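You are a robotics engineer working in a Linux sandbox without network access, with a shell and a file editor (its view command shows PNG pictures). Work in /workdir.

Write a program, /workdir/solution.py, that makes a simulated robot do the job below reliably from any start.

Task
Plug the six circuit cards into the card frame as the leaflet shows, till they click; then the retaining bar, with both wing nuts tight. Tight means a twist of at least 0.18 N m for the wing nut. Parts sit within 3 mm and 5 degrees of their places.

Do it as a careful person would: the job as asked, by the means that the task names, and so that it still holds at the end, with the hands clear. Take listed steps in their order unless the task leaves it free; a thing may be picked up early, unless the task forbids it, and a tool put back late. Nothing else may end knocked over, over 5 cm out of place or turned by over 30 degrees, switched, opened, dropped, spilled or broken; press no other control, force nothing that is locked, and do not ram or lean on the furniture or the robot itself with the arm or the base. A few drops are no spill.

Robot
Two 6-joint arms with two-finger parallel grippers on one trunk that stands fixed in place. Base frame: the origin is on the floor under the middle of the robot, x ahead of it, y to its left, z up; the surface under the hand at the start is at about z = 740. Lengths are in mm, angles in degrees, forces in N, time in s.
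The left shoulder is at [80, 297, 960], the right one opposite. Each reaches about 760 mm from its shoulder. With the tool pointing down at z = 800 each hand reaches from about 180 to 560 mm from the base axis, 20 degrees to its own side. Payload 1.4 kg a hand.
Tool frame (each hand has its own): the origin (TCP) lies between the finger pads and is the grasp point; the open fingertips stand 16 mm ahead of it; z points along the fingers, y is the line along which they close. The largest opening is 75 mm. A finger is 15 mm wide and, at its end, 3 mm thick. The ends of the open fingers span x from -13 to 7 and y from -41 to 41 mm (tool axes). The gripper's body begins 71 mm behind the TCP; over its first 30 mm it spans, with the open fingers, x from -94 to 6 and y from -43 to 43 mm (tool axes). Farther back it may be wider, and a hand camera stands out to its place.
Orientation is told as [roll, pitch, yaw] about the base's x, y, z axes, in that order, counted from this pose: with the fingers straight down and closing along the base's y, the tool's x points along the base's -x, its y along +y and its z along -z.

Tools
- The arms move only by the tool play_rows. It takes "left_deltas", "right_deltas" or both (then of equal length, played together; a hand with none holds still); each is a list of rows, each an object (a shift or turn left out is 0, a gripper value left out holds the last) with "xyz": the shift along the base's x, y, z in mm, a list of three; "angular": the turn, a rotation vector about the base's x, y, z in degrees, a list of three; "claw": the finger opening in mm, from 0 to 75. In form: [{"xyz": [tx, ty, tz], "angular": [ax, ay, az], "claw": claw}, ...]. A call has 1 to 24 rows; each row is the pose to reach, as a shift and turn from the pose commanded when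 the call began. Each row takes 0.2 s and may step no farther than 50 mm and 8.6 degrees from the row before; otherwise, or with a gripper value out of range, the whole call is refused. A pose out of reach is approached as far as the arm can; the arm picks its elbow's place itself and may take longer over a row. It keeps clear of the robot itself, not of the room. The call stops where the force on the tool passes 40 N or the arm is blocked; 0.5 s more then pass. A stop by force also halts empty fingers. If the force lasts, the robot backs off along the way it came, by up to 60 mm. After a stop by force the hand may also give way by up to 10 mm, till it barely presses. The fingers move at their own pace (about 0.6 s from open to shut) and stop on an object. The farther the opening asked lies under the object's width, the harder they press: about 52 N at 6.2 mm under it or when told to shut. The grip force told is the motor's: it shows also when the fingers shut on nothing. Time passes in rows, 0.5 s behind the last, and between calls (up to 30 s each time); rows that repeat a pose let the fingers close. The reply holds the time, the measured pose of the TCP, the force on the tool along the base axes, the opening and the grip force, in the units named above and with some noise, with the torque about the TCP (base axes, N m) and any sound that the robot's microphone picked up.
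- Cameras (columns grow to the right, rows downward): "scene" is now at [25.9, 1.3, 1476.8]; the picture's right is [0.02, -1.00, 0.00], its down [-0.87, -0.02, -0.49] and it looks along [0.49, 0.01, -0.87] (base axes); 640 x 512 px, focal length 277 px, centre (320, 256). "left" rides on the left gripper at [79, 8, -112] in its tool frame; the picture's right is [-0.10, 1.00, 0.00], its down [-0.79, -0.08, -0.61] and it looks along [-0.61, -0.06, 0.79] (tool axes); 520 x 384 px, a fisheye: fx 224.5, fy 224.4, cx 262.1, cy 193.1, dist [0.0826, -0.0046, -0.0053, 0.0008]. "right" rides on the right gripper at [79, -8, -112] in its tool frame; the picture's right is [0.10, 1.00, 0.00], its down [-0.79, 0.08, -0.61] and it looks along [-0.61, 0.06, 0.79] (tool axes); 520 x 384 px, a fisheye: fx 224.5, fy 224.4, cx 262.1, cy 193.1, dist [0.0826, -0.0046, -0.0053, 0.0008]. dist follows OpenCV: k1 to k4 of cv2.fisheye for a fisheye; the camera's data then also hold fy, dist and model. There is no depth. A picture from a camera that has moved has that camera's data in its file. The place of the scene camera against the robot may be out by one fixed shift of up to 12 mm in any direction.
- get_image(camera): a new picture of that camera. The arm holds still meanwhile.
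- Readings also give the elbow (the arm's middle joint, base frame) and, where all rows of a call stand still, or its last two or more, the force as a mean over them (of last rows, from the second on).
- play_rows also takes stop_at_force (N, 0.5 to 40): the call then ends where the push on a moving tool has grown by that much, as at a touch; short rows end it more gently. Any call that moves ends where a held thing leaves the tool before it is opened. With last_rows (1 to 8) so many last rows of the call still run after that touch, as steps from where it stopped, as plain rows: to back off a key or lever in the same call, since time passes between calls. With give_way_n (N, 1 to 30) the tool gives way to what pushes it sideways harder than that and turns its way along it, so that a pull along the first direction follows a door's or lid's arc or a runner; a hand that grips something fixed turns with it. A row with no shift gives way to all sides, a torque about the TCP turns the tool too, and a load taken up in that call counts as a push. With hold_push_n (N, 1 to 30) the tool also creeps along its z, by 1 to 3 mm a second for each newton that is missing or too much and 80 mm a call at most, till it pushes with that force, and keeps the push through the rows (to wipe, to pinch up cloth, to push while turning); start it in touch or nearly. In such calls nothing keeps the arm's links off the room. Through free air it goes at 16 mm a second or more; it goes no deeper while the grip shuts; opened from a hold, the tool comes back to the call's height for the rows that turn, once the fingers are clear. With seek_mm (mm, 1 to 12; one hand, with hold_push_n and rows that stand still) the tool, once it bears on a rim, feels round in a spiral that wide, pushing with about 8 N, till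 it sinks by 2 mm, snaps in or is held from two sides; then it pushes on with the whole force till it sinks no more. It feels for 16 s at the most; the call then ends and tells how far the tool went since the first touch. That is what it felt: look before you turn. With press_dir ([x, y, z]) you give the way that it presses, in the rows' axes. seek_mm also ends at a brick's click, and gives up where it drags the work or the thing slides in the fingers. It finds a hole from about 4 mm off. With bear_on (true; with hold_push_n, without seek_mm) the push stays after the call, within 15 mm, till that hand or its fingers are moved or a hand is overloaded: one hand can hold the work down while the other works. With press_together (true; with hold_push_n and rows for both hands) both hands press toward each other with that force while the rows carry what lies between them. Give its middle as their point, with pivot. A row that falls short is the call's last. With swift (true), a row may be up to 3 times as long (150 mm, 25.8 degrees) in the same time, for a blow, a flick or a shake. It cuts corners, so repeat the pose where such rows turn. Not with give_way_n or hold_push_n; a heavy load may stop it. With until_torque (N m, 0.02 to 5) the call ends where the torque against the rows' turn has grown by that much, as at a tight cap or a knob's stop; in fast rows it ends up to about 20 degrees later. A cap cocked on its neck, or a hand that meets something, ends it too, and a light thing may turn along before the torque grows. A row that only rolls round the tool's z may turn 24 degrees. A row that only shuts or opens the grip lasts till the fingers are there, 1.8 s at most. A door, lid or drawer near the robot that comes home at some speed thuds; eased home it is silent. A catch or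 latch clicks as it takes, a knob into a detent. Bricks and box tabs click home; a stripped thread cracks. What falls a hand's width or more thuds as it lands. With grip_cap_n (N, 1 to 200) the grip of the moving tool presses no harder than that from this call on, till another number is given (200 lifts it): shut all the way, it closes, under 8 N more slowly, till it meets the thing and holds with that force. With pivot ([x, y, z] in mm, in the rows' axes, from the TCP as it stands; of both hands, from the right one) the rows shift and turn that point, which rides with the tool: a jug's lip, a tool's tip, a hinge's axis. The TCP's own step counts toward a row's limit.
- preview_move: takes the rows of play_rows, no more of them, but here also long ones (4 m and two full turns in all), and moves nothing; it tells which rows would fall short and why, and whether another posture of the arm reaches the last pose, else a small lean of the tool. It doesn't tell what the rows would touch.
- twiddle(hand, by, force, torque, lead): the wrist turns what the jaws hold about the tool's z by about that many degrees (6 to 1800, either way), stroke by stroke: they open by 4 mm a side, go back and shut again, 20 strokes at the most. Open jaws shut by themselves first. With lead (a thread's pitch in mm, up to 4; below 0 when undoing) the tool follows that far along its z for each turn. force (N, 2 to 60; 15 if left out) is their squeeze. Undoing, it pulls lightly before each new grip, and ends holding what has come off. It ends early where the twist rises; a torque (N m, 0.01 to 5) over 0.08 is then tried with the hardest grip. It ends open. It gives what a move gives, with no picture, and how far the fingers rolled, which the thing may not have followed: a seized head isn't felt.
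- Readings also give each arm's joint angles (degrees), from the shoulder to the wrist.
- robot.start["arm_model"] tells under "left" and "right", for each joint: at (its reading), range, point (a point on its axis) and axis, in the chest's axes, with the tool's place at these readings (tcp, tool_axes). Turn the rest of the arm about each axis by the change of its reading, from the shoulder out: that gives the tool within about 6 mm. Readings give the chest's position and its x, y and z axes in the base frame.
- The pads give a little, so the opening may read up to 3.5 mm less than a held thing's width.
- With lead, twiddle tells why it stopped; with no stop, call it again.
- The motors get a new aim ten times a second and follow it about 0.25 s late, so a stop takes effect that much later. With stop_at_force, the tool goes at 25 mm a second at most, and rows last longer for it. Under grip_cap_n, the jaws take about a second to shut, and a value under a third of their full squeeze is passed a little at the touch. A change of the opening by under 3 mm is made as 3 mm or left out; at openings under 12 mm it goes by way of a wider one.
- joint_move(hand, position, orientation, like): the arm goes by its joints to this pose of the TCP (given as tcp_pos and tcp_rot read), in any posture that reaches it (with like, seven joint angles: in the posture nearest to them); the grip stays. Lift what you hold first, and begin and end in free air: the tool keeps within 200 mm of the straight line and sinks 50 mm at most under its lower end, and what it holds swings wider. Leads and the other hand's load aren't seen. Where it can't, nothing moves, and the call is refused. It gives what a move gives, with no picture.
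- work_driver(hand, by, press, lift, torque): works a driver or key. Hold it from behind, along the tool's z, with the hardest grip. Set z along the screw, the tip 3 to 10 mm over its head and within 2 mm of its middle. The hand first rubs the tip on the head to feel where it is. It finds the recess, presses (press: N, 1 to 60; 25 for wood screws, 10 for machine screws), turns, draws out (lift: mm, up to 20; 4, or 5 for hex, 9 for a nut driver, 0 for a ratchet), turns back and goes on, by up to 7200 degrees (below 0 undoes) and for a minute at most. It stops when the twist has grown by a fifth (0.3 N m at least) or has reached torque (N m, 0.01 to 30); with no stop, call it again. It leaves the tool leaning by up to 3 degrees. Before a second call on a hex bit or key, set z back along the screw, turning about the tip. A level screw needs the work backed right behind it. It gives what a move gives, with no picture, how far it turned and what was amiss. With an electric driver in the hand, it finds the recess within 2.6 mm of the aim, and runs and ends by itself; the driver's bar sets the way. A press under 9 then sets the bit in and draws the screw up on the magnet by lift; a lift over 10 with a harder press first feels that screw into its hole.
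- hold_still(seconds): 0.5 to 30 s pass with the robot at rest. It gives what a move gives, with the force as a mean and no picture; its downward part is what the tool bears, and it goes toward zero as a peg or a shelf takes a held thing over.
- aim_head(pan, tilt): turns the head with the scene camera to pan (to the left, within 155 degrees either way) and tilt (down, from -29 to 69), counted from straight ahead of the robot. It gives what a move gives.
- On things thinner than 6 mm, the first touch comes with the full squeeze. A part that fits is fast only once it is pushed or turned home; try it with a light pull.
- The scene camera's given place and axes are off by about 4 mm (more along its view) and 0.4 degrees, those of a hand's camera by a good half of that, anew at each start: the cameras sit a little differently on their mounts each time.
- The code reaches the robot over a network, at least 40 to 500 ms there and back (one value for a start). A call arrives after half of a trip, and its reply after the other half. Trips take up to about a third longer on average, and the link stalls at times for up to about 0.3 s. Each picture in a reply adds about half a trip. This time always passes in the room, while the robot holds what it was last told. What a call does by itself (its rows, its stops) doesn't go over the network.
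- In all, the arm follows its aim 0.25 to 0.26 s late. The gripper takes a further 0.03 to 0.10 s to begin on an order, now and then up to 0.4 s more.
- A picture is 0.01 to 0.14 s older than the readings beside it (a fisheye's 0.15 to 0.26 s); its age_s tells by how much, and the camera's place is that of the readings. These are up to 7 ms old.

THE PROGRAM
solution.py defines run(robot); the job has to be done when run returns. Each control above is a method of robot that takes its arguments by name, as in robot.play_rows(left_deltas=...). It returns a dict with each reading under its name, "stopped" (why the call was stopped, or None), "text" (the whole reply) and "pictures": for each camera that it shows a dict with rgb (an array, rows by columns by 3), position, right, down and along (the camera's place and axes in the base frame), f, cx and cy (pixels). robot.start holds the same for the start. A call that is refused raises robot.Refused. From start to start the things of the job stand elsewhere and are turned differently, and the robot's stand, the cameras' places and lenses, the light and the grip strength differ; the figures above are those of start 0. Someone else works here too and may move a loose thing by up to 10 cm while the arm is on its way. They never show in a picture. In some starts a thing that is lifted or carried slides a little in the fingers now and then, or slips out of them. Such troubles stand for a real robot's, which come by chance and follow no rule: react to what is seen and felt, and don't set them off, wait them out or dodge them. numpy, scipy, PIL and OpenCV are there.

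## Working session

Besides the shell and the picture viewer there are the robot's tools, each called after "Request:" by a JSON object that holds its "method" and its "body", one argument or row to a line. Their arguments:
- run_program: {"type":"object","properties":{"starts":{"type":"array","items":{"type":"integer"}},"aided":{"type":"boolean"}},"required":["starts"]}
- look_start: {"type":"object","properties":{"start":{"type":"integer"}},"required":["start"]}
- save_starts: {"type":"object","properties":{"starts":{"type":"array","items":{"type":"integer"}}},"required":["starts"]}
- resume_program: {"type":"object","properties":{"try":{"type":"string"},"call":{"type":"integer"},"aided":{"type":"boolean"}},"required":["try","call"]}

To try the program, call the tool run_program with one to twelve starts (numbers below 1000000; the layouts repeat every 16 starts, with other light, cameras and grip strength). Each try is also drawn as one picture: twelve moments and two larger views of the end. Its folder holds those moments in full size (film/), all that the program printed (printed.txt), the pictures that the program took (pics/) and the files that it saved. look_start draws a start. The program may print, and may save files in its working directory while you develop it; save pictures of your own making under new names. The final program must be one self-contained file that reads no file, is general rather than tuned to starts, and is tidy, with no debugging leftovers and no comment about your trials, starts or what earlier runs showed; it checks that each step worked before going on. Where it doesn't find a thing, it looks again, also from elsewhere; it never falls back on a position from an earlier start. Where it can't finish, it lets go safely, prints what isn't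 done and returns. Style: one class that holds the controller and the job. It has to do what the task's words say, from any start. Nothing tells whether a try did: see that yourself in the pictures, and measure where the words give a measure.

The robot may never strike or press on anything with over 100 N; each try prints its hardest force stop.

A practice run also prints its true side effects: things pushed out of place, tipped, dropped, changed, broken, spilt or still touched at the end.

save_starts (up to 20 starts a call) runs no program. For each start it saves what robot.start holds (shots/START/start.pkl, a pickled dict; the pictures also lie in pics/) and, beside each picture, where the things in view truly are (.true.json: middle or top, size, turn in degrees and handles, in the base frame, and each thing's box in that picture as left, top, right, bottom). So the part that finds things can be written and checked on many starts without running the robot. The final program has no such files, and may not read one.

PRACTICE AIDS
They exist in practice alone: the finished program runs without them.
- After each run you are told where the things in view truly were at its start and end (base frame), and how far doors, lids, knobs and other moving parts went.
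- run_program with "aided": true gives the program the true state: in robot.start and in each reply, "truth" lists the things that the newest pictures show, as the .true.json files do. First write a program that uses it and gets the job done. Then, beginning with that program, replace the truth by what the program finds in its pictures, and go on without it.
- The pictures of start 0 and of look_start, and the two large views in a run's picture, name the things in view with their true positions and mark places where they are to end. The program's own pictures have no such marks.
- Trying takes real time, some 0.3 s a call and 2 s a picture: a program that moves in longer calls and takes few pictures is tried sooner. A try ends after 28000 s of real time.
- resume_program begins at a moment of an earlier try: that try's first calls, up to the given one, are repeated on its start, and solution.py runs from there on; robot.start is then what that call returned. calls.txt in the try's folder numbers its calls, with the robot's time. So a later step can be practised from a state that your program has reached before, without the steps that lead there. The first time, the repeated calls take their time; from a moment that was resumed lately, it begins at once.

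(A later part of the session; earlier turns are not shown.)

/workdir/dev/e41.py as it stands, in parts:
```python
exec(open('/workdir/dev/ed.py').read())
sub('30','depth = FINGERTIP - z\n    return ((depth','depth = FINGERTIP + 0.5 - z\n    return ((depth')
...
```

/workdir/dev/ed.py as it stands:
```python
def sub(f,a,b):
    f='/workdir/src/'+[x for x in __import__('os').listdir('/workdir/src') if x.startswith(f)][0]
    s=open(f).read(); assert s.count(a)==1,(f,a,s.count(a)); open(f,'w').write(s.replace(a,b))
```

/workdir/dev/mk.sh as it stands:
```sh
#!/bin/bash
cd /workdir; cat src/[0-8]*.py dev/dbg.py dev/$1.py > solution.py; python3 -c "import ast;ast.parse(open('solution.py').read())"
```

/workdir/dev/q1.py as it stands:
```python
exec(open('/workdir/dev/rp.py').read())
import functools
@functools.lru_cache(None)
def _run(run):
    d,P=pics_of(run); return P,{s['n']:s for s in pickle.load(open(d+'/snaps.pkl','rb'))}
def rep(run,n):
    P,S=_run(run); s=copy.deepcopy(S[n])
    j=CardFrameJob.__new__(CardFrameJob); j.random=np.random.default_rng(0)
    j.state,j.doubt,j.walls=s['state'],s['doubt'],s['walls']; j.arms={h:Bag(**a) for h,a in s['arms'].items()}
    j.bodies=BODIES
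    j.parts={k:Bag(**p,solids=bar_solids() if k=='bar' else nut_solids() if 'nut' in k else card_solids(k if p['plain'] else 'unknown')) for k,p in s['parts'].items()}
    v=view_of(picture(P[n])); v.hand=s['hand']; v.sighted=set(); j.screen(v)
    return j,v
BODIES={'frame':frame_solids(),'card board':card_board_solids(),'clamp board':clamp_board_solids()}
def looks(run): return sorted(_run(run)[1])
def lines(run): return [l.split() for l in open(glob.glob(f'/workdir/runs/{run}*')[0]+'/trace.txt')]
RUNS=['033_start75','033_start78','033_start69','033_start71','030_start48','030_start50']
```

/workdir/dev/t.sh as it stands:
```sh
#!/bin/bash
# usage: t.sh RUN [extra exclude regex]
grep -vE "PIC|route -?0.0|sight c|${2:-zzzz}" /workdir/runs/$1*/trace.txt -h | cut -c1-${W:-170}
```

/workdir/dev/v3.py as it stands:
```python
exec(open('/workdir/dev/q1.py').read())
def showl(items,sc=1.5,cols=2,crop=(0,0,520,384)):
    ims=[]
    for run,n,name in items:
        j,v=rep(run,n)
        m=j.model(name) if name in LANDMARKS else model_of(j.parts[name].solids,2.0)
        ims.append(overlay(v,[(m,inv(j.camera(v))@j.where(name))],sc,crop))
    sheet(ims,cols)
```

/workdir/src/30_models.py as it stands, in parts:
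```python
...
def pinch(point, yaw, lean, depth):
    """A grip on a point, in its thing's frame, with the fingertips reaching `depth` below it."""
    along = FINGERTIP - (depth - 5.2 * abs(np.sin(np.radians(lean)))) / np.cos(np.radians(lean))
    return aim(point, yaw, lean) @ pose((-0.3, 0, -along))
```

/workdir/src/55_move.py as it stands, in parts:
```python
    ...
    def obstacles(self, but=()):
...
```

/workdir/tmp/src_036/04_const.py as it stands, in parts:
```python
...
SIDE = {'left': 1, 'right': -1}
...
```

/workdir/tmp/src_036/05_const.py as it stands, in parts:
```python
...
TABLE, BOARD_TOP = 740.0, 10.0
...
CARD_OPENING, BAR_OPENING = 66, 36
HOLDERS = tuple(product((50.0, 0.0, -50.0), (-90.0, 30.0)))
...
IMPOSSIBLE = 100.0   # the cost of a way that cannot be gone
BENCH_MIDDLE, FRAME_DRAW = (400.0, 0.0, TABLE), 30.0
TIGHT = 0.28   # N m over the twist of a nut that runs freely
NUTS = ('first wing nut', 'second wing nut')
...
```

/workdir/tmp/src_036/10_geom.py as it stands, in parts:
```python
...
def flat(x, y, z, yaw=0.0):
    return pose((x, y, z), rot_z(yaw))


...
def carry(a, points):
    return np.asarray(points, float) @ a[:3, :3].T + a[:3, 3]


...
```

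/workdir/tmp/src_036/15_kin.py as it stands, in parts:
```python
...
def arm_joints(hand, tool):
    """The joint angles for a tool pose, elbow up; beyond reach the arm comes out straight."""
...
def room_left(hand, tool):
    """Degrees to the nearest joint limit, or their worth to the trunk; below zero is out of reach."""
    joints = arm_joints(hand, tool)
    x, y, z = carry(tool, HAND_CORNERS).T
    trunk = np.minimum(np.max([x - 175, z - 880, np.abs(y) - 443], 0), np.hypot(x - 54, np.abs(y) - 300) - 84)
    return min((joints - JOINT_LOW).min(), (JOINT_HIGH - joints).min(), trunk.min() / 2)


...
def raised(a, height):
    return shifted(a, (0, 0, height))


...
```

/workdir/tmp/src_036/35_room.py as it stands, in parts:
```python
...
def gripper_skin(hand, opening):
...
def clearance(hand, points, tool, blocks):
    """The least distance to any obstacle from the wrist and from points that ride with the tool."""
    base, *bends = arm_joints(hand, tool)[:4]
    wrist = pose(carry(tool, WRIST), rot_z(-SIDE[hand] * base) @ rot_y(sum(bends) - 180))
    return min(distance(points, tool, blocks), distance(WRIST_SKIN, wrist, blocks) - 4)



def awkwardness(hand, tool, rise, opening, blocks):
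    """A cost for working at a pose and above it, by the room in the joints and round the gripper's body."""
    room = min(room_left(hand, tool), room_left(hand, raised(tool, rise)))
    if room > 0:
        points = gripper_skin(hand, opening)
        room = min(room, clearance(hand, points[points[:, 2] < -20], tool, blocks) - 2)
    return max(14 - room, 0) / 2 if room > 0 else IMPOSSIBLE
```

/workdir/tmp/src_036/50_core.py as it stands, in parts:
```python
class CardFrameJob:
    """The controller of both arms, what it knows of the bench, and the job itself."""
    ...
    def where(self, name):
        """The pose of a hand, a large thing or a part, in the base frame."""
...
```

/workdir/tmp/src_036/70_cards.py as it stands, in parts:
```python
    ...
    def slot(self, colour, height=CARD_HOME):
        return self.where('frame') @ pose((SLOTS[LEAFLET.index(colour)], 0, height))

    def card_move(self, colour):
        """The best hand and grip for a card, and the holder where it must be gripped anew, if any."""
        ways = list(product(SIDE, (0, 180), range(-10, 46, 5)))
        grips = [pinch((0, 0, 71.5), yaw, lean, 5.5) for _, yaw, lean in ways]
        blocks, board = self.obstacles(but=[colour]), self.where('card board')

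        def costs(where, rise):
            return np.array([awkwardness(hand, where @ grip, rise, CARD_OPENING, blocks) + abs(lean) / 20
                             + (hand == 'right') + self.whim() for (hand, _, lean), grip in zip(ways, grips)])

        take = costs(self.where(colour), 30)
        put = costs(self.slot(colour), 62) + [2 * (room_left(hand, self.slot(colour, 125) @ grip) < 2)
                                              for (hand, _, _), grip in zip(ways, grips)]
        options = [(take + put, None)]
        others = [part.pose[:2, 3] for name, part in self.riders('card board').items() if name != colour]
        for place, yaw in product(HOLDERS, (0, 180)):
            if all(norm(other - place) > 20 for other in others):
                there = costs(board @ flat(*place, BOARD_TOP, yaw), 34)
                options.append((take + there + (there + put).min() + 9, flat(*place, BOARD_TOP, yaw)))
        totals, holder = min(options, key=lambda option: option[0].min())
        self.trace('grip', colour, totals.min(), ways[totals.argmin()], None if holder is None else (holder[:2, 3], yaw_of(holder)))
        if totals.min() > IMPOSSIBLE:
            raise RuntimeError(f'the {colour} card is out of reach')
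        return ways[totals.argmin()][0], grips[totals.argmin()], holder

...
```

```bash
cd /workdir; W=170 dev/t.sh 036_start83 "sight" | sed -n '/before black/,$p' | head -90; echo; W=170 dev/t.sh 036_start93 "sight" | sed -n '/before bar/,$p' | head -50
```

```text
151 300s SAVE before black 151 wall 317 cpu 17
151 300s grip black 13.19 ('left', 0, 45) None
154 306s refit black q0.78 n186 [ 0.28 -0.21 -0.14 -0. -0.07 -0.04]
155 310s miss [[ 0.39 -1.03 0.06]] [-0.25 0.12 -0.1 0.33 -0.18 0.11]
156 310s refit black q0.77 n174 [ 0.21 -0.07 -0.04 -0.02 -0.1 -0.06]
156 310s miss [[-0.29 -1.09 -0.2 ]] [-0.25 0.12 -0.1 0.33 -0.18 0.11]
156 310s at [-0.69 -0.35 0.88 -0.05 0.24 0.46]
157 312s width 51.10
159 314s TRUTH black circuit card (396.0, 178.0, 818.0, -87.0, 3)
159 314s refit black q0.75 n211 [ 0.12 -0.56 0.02 -0.65 -0.58 0.05]
159 314s in hand [ 0.53 0.34 -0.43 0.43 -0.58 -0.49]
159 314s SETBACK RuntimeError('a place that the job needs is out of reach')
159 314s SETBACK RuntimeError('a place that the job needs is out of reach')
159 314s PUT BACK
161 316s TRUTH black circuit card (398.0, 181.0, 836.0, -87.0, 2)
161 316s refit black q0.76 n214 [ 0.05 -0.04 0.02 -0.07 -0.09 -0.03]
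162 319s miss [[-1.61 1.07 -1.21] [-1.63 1.38 -1.64]] [ 0.12 -0.18 -0.03 -0.07 -0.12 -0.32]
163 322s miss [[-2.31 0.98 -1.34] [-2.33 1.26 -1.71]] [ 0.09 -0.01 -0.32 0.11 -0.13 -0.32]
164 325s miss [[-1.3 1.26 -0.17] [-1.29 1.07 -0.42]] [ 0.04 -0.17 0.32 -0.72 -0.17 0.4 ]
166 328s TRUTH black circuit card (398.0, 178.0, 808.0, -87.0, 2)
166 328s refit black q0.67 n214 [ 0.08 -0.03 0.02 -0.02 -0.07 0.03]
166 328s refit black q0.69 n216 [-1.93 0.45 -1.1 0.53 3.5 -0.92]
166 328s miss [[-1.26 0.01 -0.3 ] [-1.25 -0.08 -0.4 ]] [-0.12 0.01 -0.08 -0.11 -0.11 0.16]
167 331s miss [[-0.46 0.92 0.4 ] [-0.46 0.92 0.3 ]] [ 0.2 -0.02 0.13 -0.38 0.1 0.27]
168 334s miss [[ 1.04 0.07 -0.31] [ 1.04 0.15 -0.42]] [ 0.08 -0.33 0.37 -0.11 0.07 -0.03]
169 336s miss [[-0.24 0.14 -0.92] [-0.24 0.22 -1.02]] [-0.06 -0.11 -0.02 0.16 -0.14 -0.19]
170 336s refit black q0.65 n214 [-0.38 0.11 -0.15 0.11 0.22 -0.06]
170 336s refit black q0.70 n215 [-1.79 0.48 -0.73 0.53 3.01 -1.04]
170 336s miss [[-0.33 0.53 -0.96] [-0.33 0.54 -0.95]] [-0.06 -0.11 -0.02 0.16 -0.14 -0.19]
171 340s lowered [ 0.46 0.53 0.95 0.22 -0.09 0.02] [-0.3, -1.3, 1.3]
172 341s lowered [ 0.38 0.56 1.99 0.3 -0.1 0.09] [0.1, 0.2, 1.4]
173 341s TRUTH black circuit card (399.0, 178.0, 789.0, -87.0, 1)
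173 341s refit black q0.76 n169 [ 0.59 0.02 0.09 0.08 -0.38 0.17]
173 341s shelved [ 0.67 0.57 -0.04 0.37 -0.48 0.21]
175 345s grip black 15.36 ('left', 0, 45) None
178 347s TRUTH black circuit card (399.0, 177.0, 789.0, -87.0, 4)
178 347s refit black q0.75 n186 [-0.05 0.13 -0.18 -0.02 0.49 -0. ]
179 350s miss [[ 1.04 -2.25 1.65]] [-0.24 0.14 0.13 0.17 0.24 0.04]
180 354s miss [[ 2.26 -1.14 0.25]] [-0.04 -0.14 0.16 0.47 0.24 0.08]
181 357s miss [[-0.05 -0.35 0.66]] [ 0.02 0.14 -0.09 0.05 0.18 0.31]
182 357s refit black q0.74 n175 [ 0.15 0.03 -0.01 0.02 0.27 -0.03]
182 357s miss [[-0.23 0.2 0.65]] [ 0.02 0.14 -0.09 0.05 0.18 0.31]
182 357s at [-0.2 -0.22 -0.62 -0.01 -0.45 0.31]
183 358s width 50.80
185 361s TRUTH black circuit card (399.0, 177.0, 819.0, -87.0, 4)
185 361s refit black q0.74 n210 [ 0.08 -0.89 0.05 -0.96 -0.47 0.14]
185 361s in hand [ 0.44 0.45 -0.4 0.57 -0.47 -0.79]
185 361s route -1.15 9 26
188 368s TRUTH black circuit card (553.0, -130.0, 862.0, -50.0, 2)
188 368s refit black q0.72 n175 [ 0.03 0. 0.12 -0.01 0.02 0.02]
188 368s refit black q0.72 n173 [ 0.1 -0.07 0.05 -0.12 -0.16 0.15]
189 372s miss [[ 0.79 -0.89 -4.02] [ 0.77 -0.87 -4.15]] [ 0.01 -0.67 0.41 0.23 0.06 -0.07]
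190 374s miss [[0.28 0.26 6.45] [0.17 0.39 6.58]] [-0.01 0.26 0.87 -0.91 -0.15 -0.05]
191 377s miss [[1.33 0.3 4.4 ] [1.36 0.26 4.42]] [ 0.14 0.35 0.1 -0.07 0.16 0.09]
193 380s TRUTH black circuit card (555.0, -132.0, 855.0, -50.0, 1)
193 380s refit black q0.72 n168 [ 0.07 0.02 0.05 0.03 -0.02 0.02]
193 380s miss [[0.45 1.22 3.38] [0.5 1.16 3.56]] [ 0.12 0.31 0.12 -0.35 0.1 0.13]
194 383s miss [[ 0.44 -0.51 -4.53] [ 0.56 -0.66 -4.71]] [ 0.05 -0.7 0.39 0.18 0.22 0.06]
195 386s miss [[-0.73 0.96 1.78] [-0.7 0.92 1.89]] [-0.01 0.02 0.48 -0.68 -0.07 0.1 ]
196 386s refit black q0.72 n167 [ 0.03 0.01 -0.03 0. -0.02 0.02]
196 386s miss [[-0.73 0.86 2.03] [-0.67 0.79 2.18]] [-0.01 0.02 0.48 -0.68 -0.07 0.1 ]
197 389s lowered [ 2.55 0.09 9.92 0.12 -0.74 -0.09] [1.8, -1.4, 2.2]
198 392s lowered [ 2.16 -0.71 29.18 0.13 -1.42 -0.02] [-3.3, 0.5, 6.6]
200 399s SETBACK RuntimeError('the black card does not go home')
202 401s TRUTH black circuit card (554.0, -132.0, 865.0, -50.0, 2)
202 401s refit black q0.75 n187 [-0.56 0.02 -0.09 0. 0.28 -0. ]
203 404s miss [[ 0.26 -0.39 -0.51] [ 0.18 -0.3 -0.59]] [-0. -0.08 0. 0.14 -0.02 -0.12]
204 404s TRUTH black circuit card (555.0, -133.0, 851.0, -50.0, 2)
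204 404s refit black q0.71 n165 [-0.03 0.06 0.08 0.03 0.05 0.04]
204 404s refit black q0.71 n165 [-0.29 0.04 -0.01 0.07 0.3 0.34]
204 404s miss [[ 0.66 -0.24 -0.54] [ 0.54 -0.09 -0.5 ]] [-0. -0.08 0. 0.14 -0.02 -0.12]
205 407s lowered [ 2.9 0.34 10.55 0.1 -1.01 -0.11] [3.5, -3.5, 2.0]
206 411s SETBACK RuntimeError('the black card does not go home')
206 411s PUT BACK
209 421s TRUTH black circuit card (399.0, 179.0, 836.0, -87.0, 2)
209 421s refit black q0.63 n212 [-0.28 0.02 -0.12 -0.03 0.05 -0.06]
209 421s refit black q0.76 n210 [-0.51 0.03 0.02 -0.26 -0.38 -0.45]
210 424s miss [[-1.41 1.99 -1.43] [-1.42 2.11 -1.66]] [ 0.07 -0.08 -0.1 -0.11 -0.38 -0.03]
211 427s miss [[ 0.03 0.46 -0.54] [ 0.03 0.4 -0.56]] [ 0.08 -0.14 0.07 -0.08 0.02 0.21]
212 427s TRUTH black circuit card (399.0, 178.0, 807.0, -87.0, 2)
212 427s refit black q0.74 n216 [ 0.11 -0.07 -0.04 -0.01 -0. 0.01]
212 427s miss [[-0.44 0.29 -0.74] [-0.44 0.31 -0.85]] [ 0.08 -0.14 0.07 -0.08 0.02 0.21]
213 430s lowered [-0.07 -0.71 -0.14 0.03 -0.12 0.06] [-0.2, -0.3, 0.2]
214 432s lowered [ 0.49 -0.52 2.09 0.1 -0.22 0.03] [0.2, 1.1, 2.0]
215 432s TRUTH black circuit card (398.0, 178.0, 789.0, -87.0, 2)
215 432s refit black q0.75 n170 [ 0.6 -0.07 -0.14 0.01 -0.07 0.07]
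215 432s shelved [ 0.7 -0.86 -0.04 0.07 -0.28 0.1 ]
217 435s grip black 16.34 ('left', 0, 45) None
220 437s refit black q0.75 n186 [ 0.22 -0.48 -0.21 0.04 -0.23 -0.09]
221 441s miss [[ 0.69 -0.93 0.8 ]] [ 0. 0.06 -0.01 0.18 0.33 0.3 ]

155 337s SAVE before bar 155 wall 330 cpu 17
155 337s grip bar 4.23 left 140.00 0
157 342s refit bar q0.54 n607 [-0.44 0.16 0.05 -0.03 -0.02 0.13]
160 346s refit bar q0.70 n371 [ 0.52 0.22 -0. 0.01 -0.01 -0. ]
161 350s miss [[-0.1 0.29 0.65]] [-0.03 0.12 -0.07 -0.06 -0.14 -0.16]
162 350s refit bar q0.63 n239 [-0.17 0.04 0.17 -0.02 0.01 0.01]
162 350s miss [[0.36 0.21 0.23]] [-0.03 0.12 -0.07 -0.06 -0.14 -0.16]
162 350s at [-0.39 0.21 0.05 -0.06 -0.14 -0.04]
163 352s width 17.10
164 353s STOPPED stopped in row 7 (left hand): the held thing left the tool; the commanded pose is now the measured one
164 353s TEXT stopped in row 7 (left hand): the held thing left the tool; the commanded pose is now the measured one
164 353s cut
164 353s LOST LookupError('the bar has slipped')
Traceback (most recent call last):
  File "solution.py", line 2131, in run
    main(job)
    ~~~~^^^^^
  File "solution.py", line 2137, in main
    j.work(); print('ALL DONE')
    ~~~~~~^^
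  File "solution.py", line 2076, in work
    self.persist(*steps[0])
    ~~~~~~~~~~~~^^^^^^^^^^^
  File "solution.py", line 2052, in persist
    remedy(name)
    ~~~~~~^^^^^^
  File "solution.py", line 2031, in recover
    raise SystemError('no recovery yet')
SystemError: no recovery yet

164 353s END wall 345 cpu 18
```

```bash
cd /workdir; grep -h " grip " runs/03[3-6]*/trace.txt | awk '$5>6' | cut -c1-120; cat > dev/w4.py <<'E'
exec(open('/workdir/dev/v3.py').read())
def load(p):
    j=CardFrameJob.__new__(CardFrameJob); j.__dict__.update(pickle.load(open(p,'rb'))); j.trace=lambda *a: print(*a); return j
j=load('/workdir/runs/036_start83/before black.pkl')
self=j; colour='black'
ways = list(product(SIDE, (0, 180), range(-10, 46, 5)))
grips = [pinch((0, 0, 71.5), yaw, lean, 5.5) for _, yaw, lean in ways]
blocks, board = self.obstacles(but=[colour]), self.where('card board')
def show(where,rise):
    for (hand,yaw,lean),g in zip(ways,grips):
        c=awkwardness(hand,where@g,rise,CARD_OPENING,blocks)
        if c<50: print('   ',hand,yaw,lean,round(c,1),round(room_left(hand,where@g),1),round(room_left(hand,raised(where@g,rise)),1),arm_joints(hand,where@g).round())
print('take'); show(self.where(colour),30)
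print('put'); show(self.slot(colour),62)
for place in HOLDERS:
    for yaw in (0,180):
        if place[1]>0 and place[0]<50: continue
        print(place,yaw,carry(board,(*place,0)).round()); show(board@flat(*place,BOARD_TOP,yaw),34)
E
python dev/w4.py | grep -v "left.* [0-9]*[05] 0.0 " | head -90
```

```text
58 117s grip blue 6.25 ('left', 0, 0) None
105 221s grip white 6.65 ('left', 0, 0) None
148 313s grip black 7.45 ('left', 0, 10) None
12 31s grip yellow 16.99 ('left', 0, 5) (array([ 0., 30.]), np.float64(180.0))
73 155s grip blue 14.00 ('left', 0, -5) (array([ 50., -90.]), np.float64(180.0))
84 169s grip red 14.97 ('left', 0, -5) (array([ 50., -90.]), np.float64(0.0))
86 218s grip white 10.62 ('left', 0, 45) None
173 442s grip green 12.50 ('left', 180, 0) (array([ 50., -90.]), np.float64(180.0))
224 566s grip black 14.50 ('left', 0, -5) (array([-50., -90.]), np.float64(180.0))
56 120s grip red 13.56 ('left', 0, -10) (array([ 50., -90.]), np.float64(0.0))
62 133s grip red 13.51 ('left', 0, -10) (array([ 50., -90.]), np.float64(0.0))
67 144s grip red 13.49 ('left', 0, -10) (array([ 50., -90.]), np.float64(0.0))
72 154s grip red 13.49 ('left', 0, -10) (array([ 50., -90.]), np.float64(0.0))
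77 165s grip red 13.50 ('left', 0, -10) (array([ 50., -90.]), np.float64(0.0))
82 176s grip red 13.50 ('left', 0, -10) (array([ 50., -90.]), np.float64(0.0))
87 187s grip red 13.50 ('left', 0, -10) (array([ 50., -90.]), np.float64(0.0))
92 198s grip red 13.49 ('left', 0, -10) (array([ 50., -90.]), np.float64(0.0))
97 209s grip red 13.49 ('left', 0, -10) (array([ 50., -90.]), np.float64(0.0))
102 220s grip red 13.49 ('left', 0, -10) (array([ 50., -90.]), np.float64(0.0))
107 230s grip red 13.49 ('left', 0, -10) (array([ 50., -90.]), np.float64(0.0))
112 241s grip red 13.49 ('left', 0, -10) (array([ 50., -90.]), np.float64(0.0))
55 116s grip red 13.54 ('left', 0, -10) (array([ 50., -90.]), np.float64(0.0))
123 245s grip green 9.37 ('left', 0, 40) None
151 300s grip black 13.19 ('left', 0, 45) None
175 345s grip black 15.36 ('left', 0, 45) None
217 435s grip black 16.34 ('left', 0, 45) None
take
    left 0 -10 0.0 29.0 23.4 [ 30.  38.  92.  57. 100. -56.]
    left 0 -5 0.0 32.4 26.7 [ 29.  35.  95.  54.  96. -58.]
    left 180 -10 0.1 13.8 13.8 [  9.  24. 113.  42.  82. 102.]
    left 180 -5 1.3 11.4 11.4 [ 11.  24. 111.  44.  87. 105.]
    left 180 0 2.5 9.0 9.0 [ 14.  25. 109.  47.  92. 107.]
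    left 180 5 3.8 6.4 6.4 [ 16.  26. 107.  50.  97. 110.]
    left 180 10 5.1 3.7 3.7 [ 19.  27. 104.  53. 101. 112.]
    left 180 15 6.6 0.9 0.9 [ 21.  29. 101.  57. 105. 115.]
    right 180 30 2.5 17.3 9.0 [ 51.  66.  39.  50.  69. -38.]
    right 180 35 4.2 30.8 26.0 [ 50.  60.  53.  39.  66. -37.]
put
    left 0 45 6.7 20.9 0.6 [39. 65. 43. 27. 83. -7.]
    right 0 30 6.6 20.6 0.9 [ 24.  58.  47.  65. 119.  71.]
    right 0 35 2.7 24.2 8.6 [ 26.  57.  52.  62. 124.  72.]
    right 0 40 0.4 27.4 13.2 [ 28.  55.  55.  59. 129.  73.]
    right 0 45 3.1 30.3 17.1 [ 29.  55.  59.  56. 134.  74.]
(50.0, -90.0) 0 [403. 131. 740.]
    left 0 -10 0.0 25.3 19.0 [ 35.  42.  83.  61.  98. -51.]
    left 0 -5 0.0 29.6 23.1 [ 33.  39.  87.  56.  94. -53.]
    left 180 -10 3.5 6.9 6.9 [ 16.  26. 110.  40.  81. 109.]
    left 180 -5 4.6 4.9 4.9 [ 18.  27. 108.  44.  85. 111.]
    left 180 0 5.6 2.7 2.7 [ 20.  28. 105.  47.  90. 113.]
    left 180 5 6.8 0.4 0.4 [ 22.  29. 102.  51.  95. 116.]
    right 180 25 0.0 25.4 17.8 [ 49.  61.  47.  54.  73. -41.]
    right 180 30 0.0 36.1 30.7 [ 48.  55.  58.  44.  69. -41.]
    right 180 35 0.9 44.8 40.4 [ 46.  52.  67.  36.  65. -41.]
    right 180 40 6.9 51.5 48.4 [ 45.  49.  74.  28.  62. -40.]
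(50.0, -90.0) 180 [403. 131. 740.]
    left 0 -10 3.5 6.9 6.9 [ 16.  26. 110.  40.  81. 109.]
    left 0 -5 4.6 4.9 4.9 [ 18.  27. 108.  44.  85. 111.]
    left 0 0 5.6 2.7 2.7 [ 20.  28. 105.  47.  90. 113.]
    left 0 5 6.8 0.4 0.4 [ 22.  29. 102.  51.  95. 116.]
    left 180 -10 0.0 25.3 19.0 [ 35.  42.  83.  61.  98. -51.]
    left 180 -5 0.0 29.6 23.1 [ 33.  39.  87.  56.  94. -53.]
    right 0 25 0.0 25.4 17.8 [ 49.  61.  47.  54.  73. -41.]
    right 0 30 0.0 36.1 30.7 [ 48.  55.  58.  44.  69. -41.]
    right 0 35 0.9 44.8 40.4 [ 46.  52.  67.  36.  65. -41.]
    right 0 40 6.9 51.5 48.4 [ 45.  49.  74.  28.  62. -40.]
(50.0, 30.0) 0 [523. 137. 740.]
    left 0 0 6.0 10.8 1.9 [ 24.  64.  41.  75.  90. -63.]
    left 0 5 2.8 16.0 8.3 [ 22.  60.  48.  70.  85. -64.]
    left 0 10 0.4 20.4 13.2 [ 21.  56.  54.  66.  81. -66.]
    left 180 -10 1.1 11.7 11.7 [ 11.  50.  70.  58.  80. 104.]
    left 180 -5 1.9 10.1 10.1 [ 13.  51.  67.  61.  85. 106.]
    left 180 0 2.8 8.4 8.4 [ 14.  52.  63.  65.  90. 108.]
    left 180 5 3.7 6.6 6.6 [ 16.  54.  59.  69.  95. 109.]
    left 180 10 4.7 4.6 4.6 [ 18.  56.  54.  73.  99. 111.]
(50.0, 30.0) 180 [523. 137. 740.]
    left 0 -10 1.1 11.7 11.7 [ 11.  50.  70.  58.  80. 104.]
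    left 0 -5 1.9 10.1 10.1 [ 13.  51.  67.  61.  85. 106.]
    left 0 0 2.8 8.4 8.4 [ 14.  52.  63.  65.  90. 108.]
    left 0 5 3.7 6.6 6.6 [ 16.  54.  59.  69.  95. 109.]
    left 0 10 4.7 4.6 4.6 [ 18.  56.  54.  73.  99. 111.]
    left 180 0 6.0 10.8 1.9 [ 24.  64.  41.  75.  90. -63.]
    left 180 5 2.8 16.0 8.3 [ 22.  60.  48.  70.  85. -64.]
    left 180 10 0.4 20.4 13.2 [ 21.  56.  54.  66.  81. -66.]
(0.0, -90.0) 0 [400. 180. 740.]
    left 0 -10 0.0 30.6 24.1 [ 29.  36.  94.  55.  98. -57.]
    left 0 -5 0.0 33.9 27.2 [ 28.  33.  97.  52.  94. -59.]
    left 180 -10 0.0 15.1 15.1 [  8.  24. 113.  41.  80. 101.]
    left 180 -5 0.6 12.7 12.7 [ 10.  24. 112.  43.  85. 103.]
    left 180 0 1.8 10.3 10.3 [ 13.  25. 110.  46.  90. 106.]
    left 180 5 3.1 7.8 7.8 [ 15.  25. 108.  48.  95. 108.]
    left 180 10 4.4 5.2 5.2 [ 17.  27. 105.  52.  99. 111.]
    left 180 15 5.8 2.4 2.4 [ 20.  28. 103.  55. 104. 114.]
    right 180 35 3.7 24.9 18.0 [ 50.  62.  47.  44.  67. -37.]
    right 180 40 6.1 36.1 31.4 [ 49.  58.  58.  33.  64. -36.]
(0.0, -90.0) 180 [400. 180. 740.]
    left 0 -10 0.0 15.1 15.1 [  8.  24. 113.  41.  80. 101.]
    left 0 -5 0.6 12.7 12.7 [ 10.  24. 112.  43.  85. 103.]
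    left 0 0 1.8 10.3 10.3 [ 13.  25. 110.  46.  90. 106.]
    left 0 5 3.1 7.8 7.8 [ 15.  25. 108.  48.  95. 108.]
    left 0 10 4.4 5.2 5.2 [ 17.  27. 105.  52.  99. 111.]
    left 0 15 5.8 2.4 2.4 [ 20.  28. 103.  55. 104. 114.]
    left 180 -10 0.0 30.6 24.1 [ 29.  36.  94.  55.  98. -57.]
    left 180 -5 0.0 33.9 27.2 [ 28.  33.  97.  52.  94. -59.]
    right 0 35 3.7 24.9 18.0 [ 50.  62.  47.  44.  67. -37.]
    right 0 40 6.1 36.1 31.4 [ 49.  58.  58.  33.  64. -36.]
(-50.0, -90.0) 0 [398. 230. 740.]
    left 0 -10 0.0 34.8 28.1 [ 23.  31. 102.  51.  99. -64.]
    left 0 -5 0.0 37.2 30.3 [ 21.  29. 104.  49.  95. -66.]
    left 180 -10 0.0 23.6 23.6 [ -1.  23. 115.  42.  80.  92.]
    left 180 -5 0.0 21.1 21.1 [  2.  23. 114.  43.  85.  95.]
    left 180 10 0.4 13.2 13.2 [ 10.  24. 110.  49. 100. 103.]
    left 180 15 1.9 10.2 10.2 [ 12.  25. 108.  51. 104. 106.]
    left 180 20 3.4 7.2 7.2 [ 15.  26. 106.  54. 109. 109.]
    left 180 25 5.1 3.9 3.9 [ 17.  28. 104.  57. 113. 112.]
    left 180 30 6.8 0.4 0.4 [ 19.  30. 101.  61. 118. 116.]
    right 180 45 0.0 23.9 18.2 [ 52.  65.  46.  32.  62. -32.]
```

```bash
cd /workdir; grep -h "END wall" runs/03[46]*/trace.txt; ls -l --time-style=full-iso runs/036*/trace.txt runs/036*/"before yellow.pkl"; for r in 036_start88 036_start90; do W=130 dev/t.sh $r "sight|refit|miss |places|lowered| at |width|in hand|pushed|snap|route|TRUTH| end |drawn| card |grip |twist|GRIP| nut q|plan" | tail -n +8;  grep -B14 TIGHT runs/$r/trace.txt | grep -E "twist|GRIP|nut q" | cut -c1-100; done
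```

```text
377 874s END wall 720 cpu 67
115 247s END wall 202 cpu 16
552 1404s END wall 1248 cpu 168
367 739s END wall 639 cpu 61
250 504s END wall 532 cpu 24
577 1411s END wall 1418 cpu 52
544 1199s END wall 1260 cpu 58
164 353s END wall 345 cpu 18
-rw-r--r-- 1 agent agent 275572 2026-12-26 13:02:55.860547289 +0000 runs/036_start83/before yellow.pkl
-rw-r--r-- 1 agent agent  37019 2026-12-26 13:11:09.720882283 +0000 runs/036_start83/trace.txt
-rw-r--r-- 1 agent agent 275628 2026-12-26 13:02:57.972547378 +0000 runs/036_start88/before yellow.pkl
-rw-r--r-- 1 agent agent  70300 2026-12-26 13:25:55.684605487 +0000 runs/036_start88/trace.txt
-rw-r--r-- 1 agent agent 275628 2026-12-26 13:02:55.928547292 +0000 runs/036_start90/before yellow.pkl
-rw-r--r-- 1 agent agent  68381 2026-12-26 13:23:17.603334644 +0000 runs/036_start90/trace.txt
-rw-r--r-- 1 agent agent 275628 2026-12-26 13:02:53.684547197 +0000 runs/036_start93/before yellow.pkl
-rw-r--r-- 1 agent agent  24270 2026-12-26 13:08:01.936718819 +0000 runs/036_start93/trace.txt
65 166s SAVE before red 65 wall 151 cpu 9
84 208s SAVE before white 84 wall 194 cpu 11
104 254s SAVE before green 104 wall 241 cpu 12
127 304s SAVE before black 127 wall 291 cpu 15
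147 349s SAVE before bar 147 wall 335 cpu 16
178 424s holes [[-0.32 -0.58 -7.96] [-0.32 -0.07 -9.01]]
182 432s SAVE before first wing nut 182 wall 403 cpu 19
195 469s study first wing nut 0.51466125 q0.78 n310 93.38 [ 64.98 -107.85 17.02]
200 482s study second wing nut 0.5553787 q0.77 n309 89.70 [27.74 68.86 16.21]
200 482s MOVE right False 2.62 [ 370.37 -208.12 751.44] 13.38 [ 42. 38. 126. 32. 121. -60.]
224 537s study first wing nut 0.43411565 q0.74 n345 5.32 [ 12.2 -57.63 10.77]
224 537s MOVE right True 2.22 [0. 0. 0.] 155.00 [ 22. 26. 124. 25. 115. 78.]
249 596s holes [[ 0.37 -0.75 -6.15]]
415 994s TIGHT 2275.43 0.64
416 997s SAVE before second wing nut 416 wall 944 cpu 41
416 997s MOVE right False 2.11 [ 491.39 -268.4 751.05] 9.70 [ 16. 33. 126. -17. 116. 30.]
440 1050s study second wing nut 0.4880355 q0.75 n336 0.94 [52.03 71.86 11.01]
440 1050s MOVE right True 1.11 [0. 0. 0.] 165.00 [ 5. 47. 85. 47. 105. 89.]
467 1111s holes [[-0.33 -0.85 -6.32]]
574 1401s TIGHT 2192.23 0.29
577 1411s END wall 1418 cpu 52
408 986s twist 0.25 0.17 11.20
409 987s twist 0.26 0.16 11.20
410 988s twist 0.17 0.15 11.20
411 990s twist 0.35 0.30 11.50
412 991s twist 0.38 0.34 11.80
413 993s twist 0.73 0.71 12.20
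415 994s refit first wing nut q0.56 n132 [ 0.09 0.64 0.23 -0.07 0.09 -2.57]
415 994s refit first wing nut q0.71 n152 [-0.13 -0.2 0.03 0.01 -0.08 21.6 ]
415 994s nut q0.71 n152 [-118.02 0.23 116.93] 116.90 26.06
567 1392s nut q0.69 n160 [117.83 -0.04 117.34] 116.90 148.95
568 1394s GRIP True 30.80 0.30 2159.72 [-0.54 -0.15 0.24 -0.15 -0.19 -0.03]
569 1396s twist 0.28 0.16 30.80
570 1397s twist 0.23 0.22 30.80
571 1398s twist 0.24 0.22 30.80
572 1400s twist 0.39 0.32 30.80
574 1401s refit second wing nut q0.68 n160 [-0.04 -0.14 0.39 0.06 0.05 -0.29]
574 1401s nut q0.68 n160 [117.89 -0.1 117.29] 116.90 117.49
60 134s SAVE before red 60 wall 131 cpu 8
82 180s SAVE before white 82 wall 179 cpu 10
105 226s SAVE before green 105 wall 231 cpu 12
131 280s SAVE before black 131 wall 290 cpu 15
154 326s SAVE before bar 154 wall 338 cpu 17
180 386s holes [[ 0.87 0.09 -6.07] [ 0.86 -0.33 -5.06]]
184 392s SAVE before first wing nut 184 wall 396 cpu 19
195 418s study first wing nut 0.54179347 q0.81 n282 99.80 [ 22.81 -42.5 17.68]
200 429s study second wing nut 0.5333933 q0.76 n280 90.28 [ 49.69 -119.6 16.49]
200 429s MOVE right False 0.12 [ 391.5 -290.51 756.24] 89.80 [ 10. 33. 115. 32. 90. -72.]
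224 476s study first wing nut 0.5308589 q0.79 n317 90.57 [ 19.33 -43.24 16.52]
224 476s MOVE right False 4.21 [ 392.16 -297.54 751.68] 15.57 [ -14. 36. 112. 43. 51. -108.]
249 526s study first wing nut 0.47844172 q0.77 n342 4.29 [ 24.29 -42.1 11.1 ]
249 526s MOVE right True 2.12 [0. 0. 0.] 155.00 [ -5. 28. 121. 27. 65. -81.]
266 558s holes [[ 0.26 -0.66 -5.22]]
371 810s TIGHT 2197.03 0.28
372 812s SAVE before second wing nut 372 wall 807 cpu 43
372 812s MOVE right False 0.46 [ 383.74 -324.53 756.29] 90.28 [-16. 23. 131. 26. 90. 56.]
397 860s study second wing nut 0.4507662 q0.80 n288 91.24 [ 54.35 -52.44 16.21]
397 860s MOVE right False 5.01 [ 391.05 -327.39 751.74] 16.24 [-14. 65. 65. 77. 79. 19.]
421 911s study second wing nut 0.42458242 q0.77 n348 3.54 [ 55.59 -48.39 10.72]
421 911s MOVE right True 0.37 [0. 0. 0.] 180.00 [-12. 32. 115. 33. 90. 69.]
438 944s holes [[ 0.12 -1.13 -5.84]]
541 1189s TIGHT 2201.60 0.33
544 1199s END wall 1260 cpu 58
365 804s GRIP True 30.70 0.37 2149.39 [ 1.03 0.52 -0.15 0.08 0.09 0.22]
366 805s twist 0.14 0.12 30.70
367 807s twist 0.32 0.27 30.70
368 808s twist 0.34 0.27 30.70
369 809s twist 0.35 0.34 30.70
371 810s refit first wing nut q0.66 n171 [ 0.31 -0.18 -0.66 0.08 0.05 -0.78]
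371 810s nut q0.66 n171 [-117.64 0.03 116.24] 116.90 -77.96
533 1180s twist 0.03 0.03 30.90
534 1182s twist 0.02 0.10 30.90
535 1184s twist 0.15 0.10 30.90
536 1185s twist 0.24 0.24 30.90
537 1186s twist 0.27 0.22 30.70
538 1187s twist 0.34 0.30 30.70
539 1188s twist 0.40 0.37 30.70
541 1189s refit second wing nut q0.73 n160 [ 0.31 -0.17 -0.1 -0.05 0.04 0.68]
541 1189s nut q0.73 n160 [117.67 0.11 116.8 ] 116.90 79.20
```

```bash
cd /workdir; cat > dev/e42.py <<'E'
exec(open('/workdir/dev/ed.py').read())
sub('35','''    room = min(room_left(hand, tool), room_left(hand, raised(tool, rise)))
    if room > 0:
        points = gripper_skin(hand, opening)
        room = min(room, clearance(hand, points[points[:, 2] < -20], tool, blocks) - 2)
    return max(14 - room, 0) / 2 if room > 0 else IMPOSSIBLE''','''    room = play = min(room_left(hand, tool), room_left(hand, raised(tool, rise)))
    if room > 0:
        points = gripper_skin(hand, opening)
        room = min(room, clearance(hand, points[points[:, 2] < -20], tool, blocks) - 2)
    return max(14 - room, 0) / 2 + 2 * max(5 - play, 0) if room > 0 else IMPOSSIBLE''')
sub('70','''(there + put).min() + 9, flat''','''(there + put).min() + detour, flat''')
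sub('70','''        options = [(take + put, None)]''','''        options, detour = [(take + put, None)], max(9 - 3 * self.setbacks, 3)''')
sub('05','TIGHT = 0.28','TIGHT = 0.35')
E
python dev/e42.py; dev/mk.sh xall
```

```text
(no output)
```

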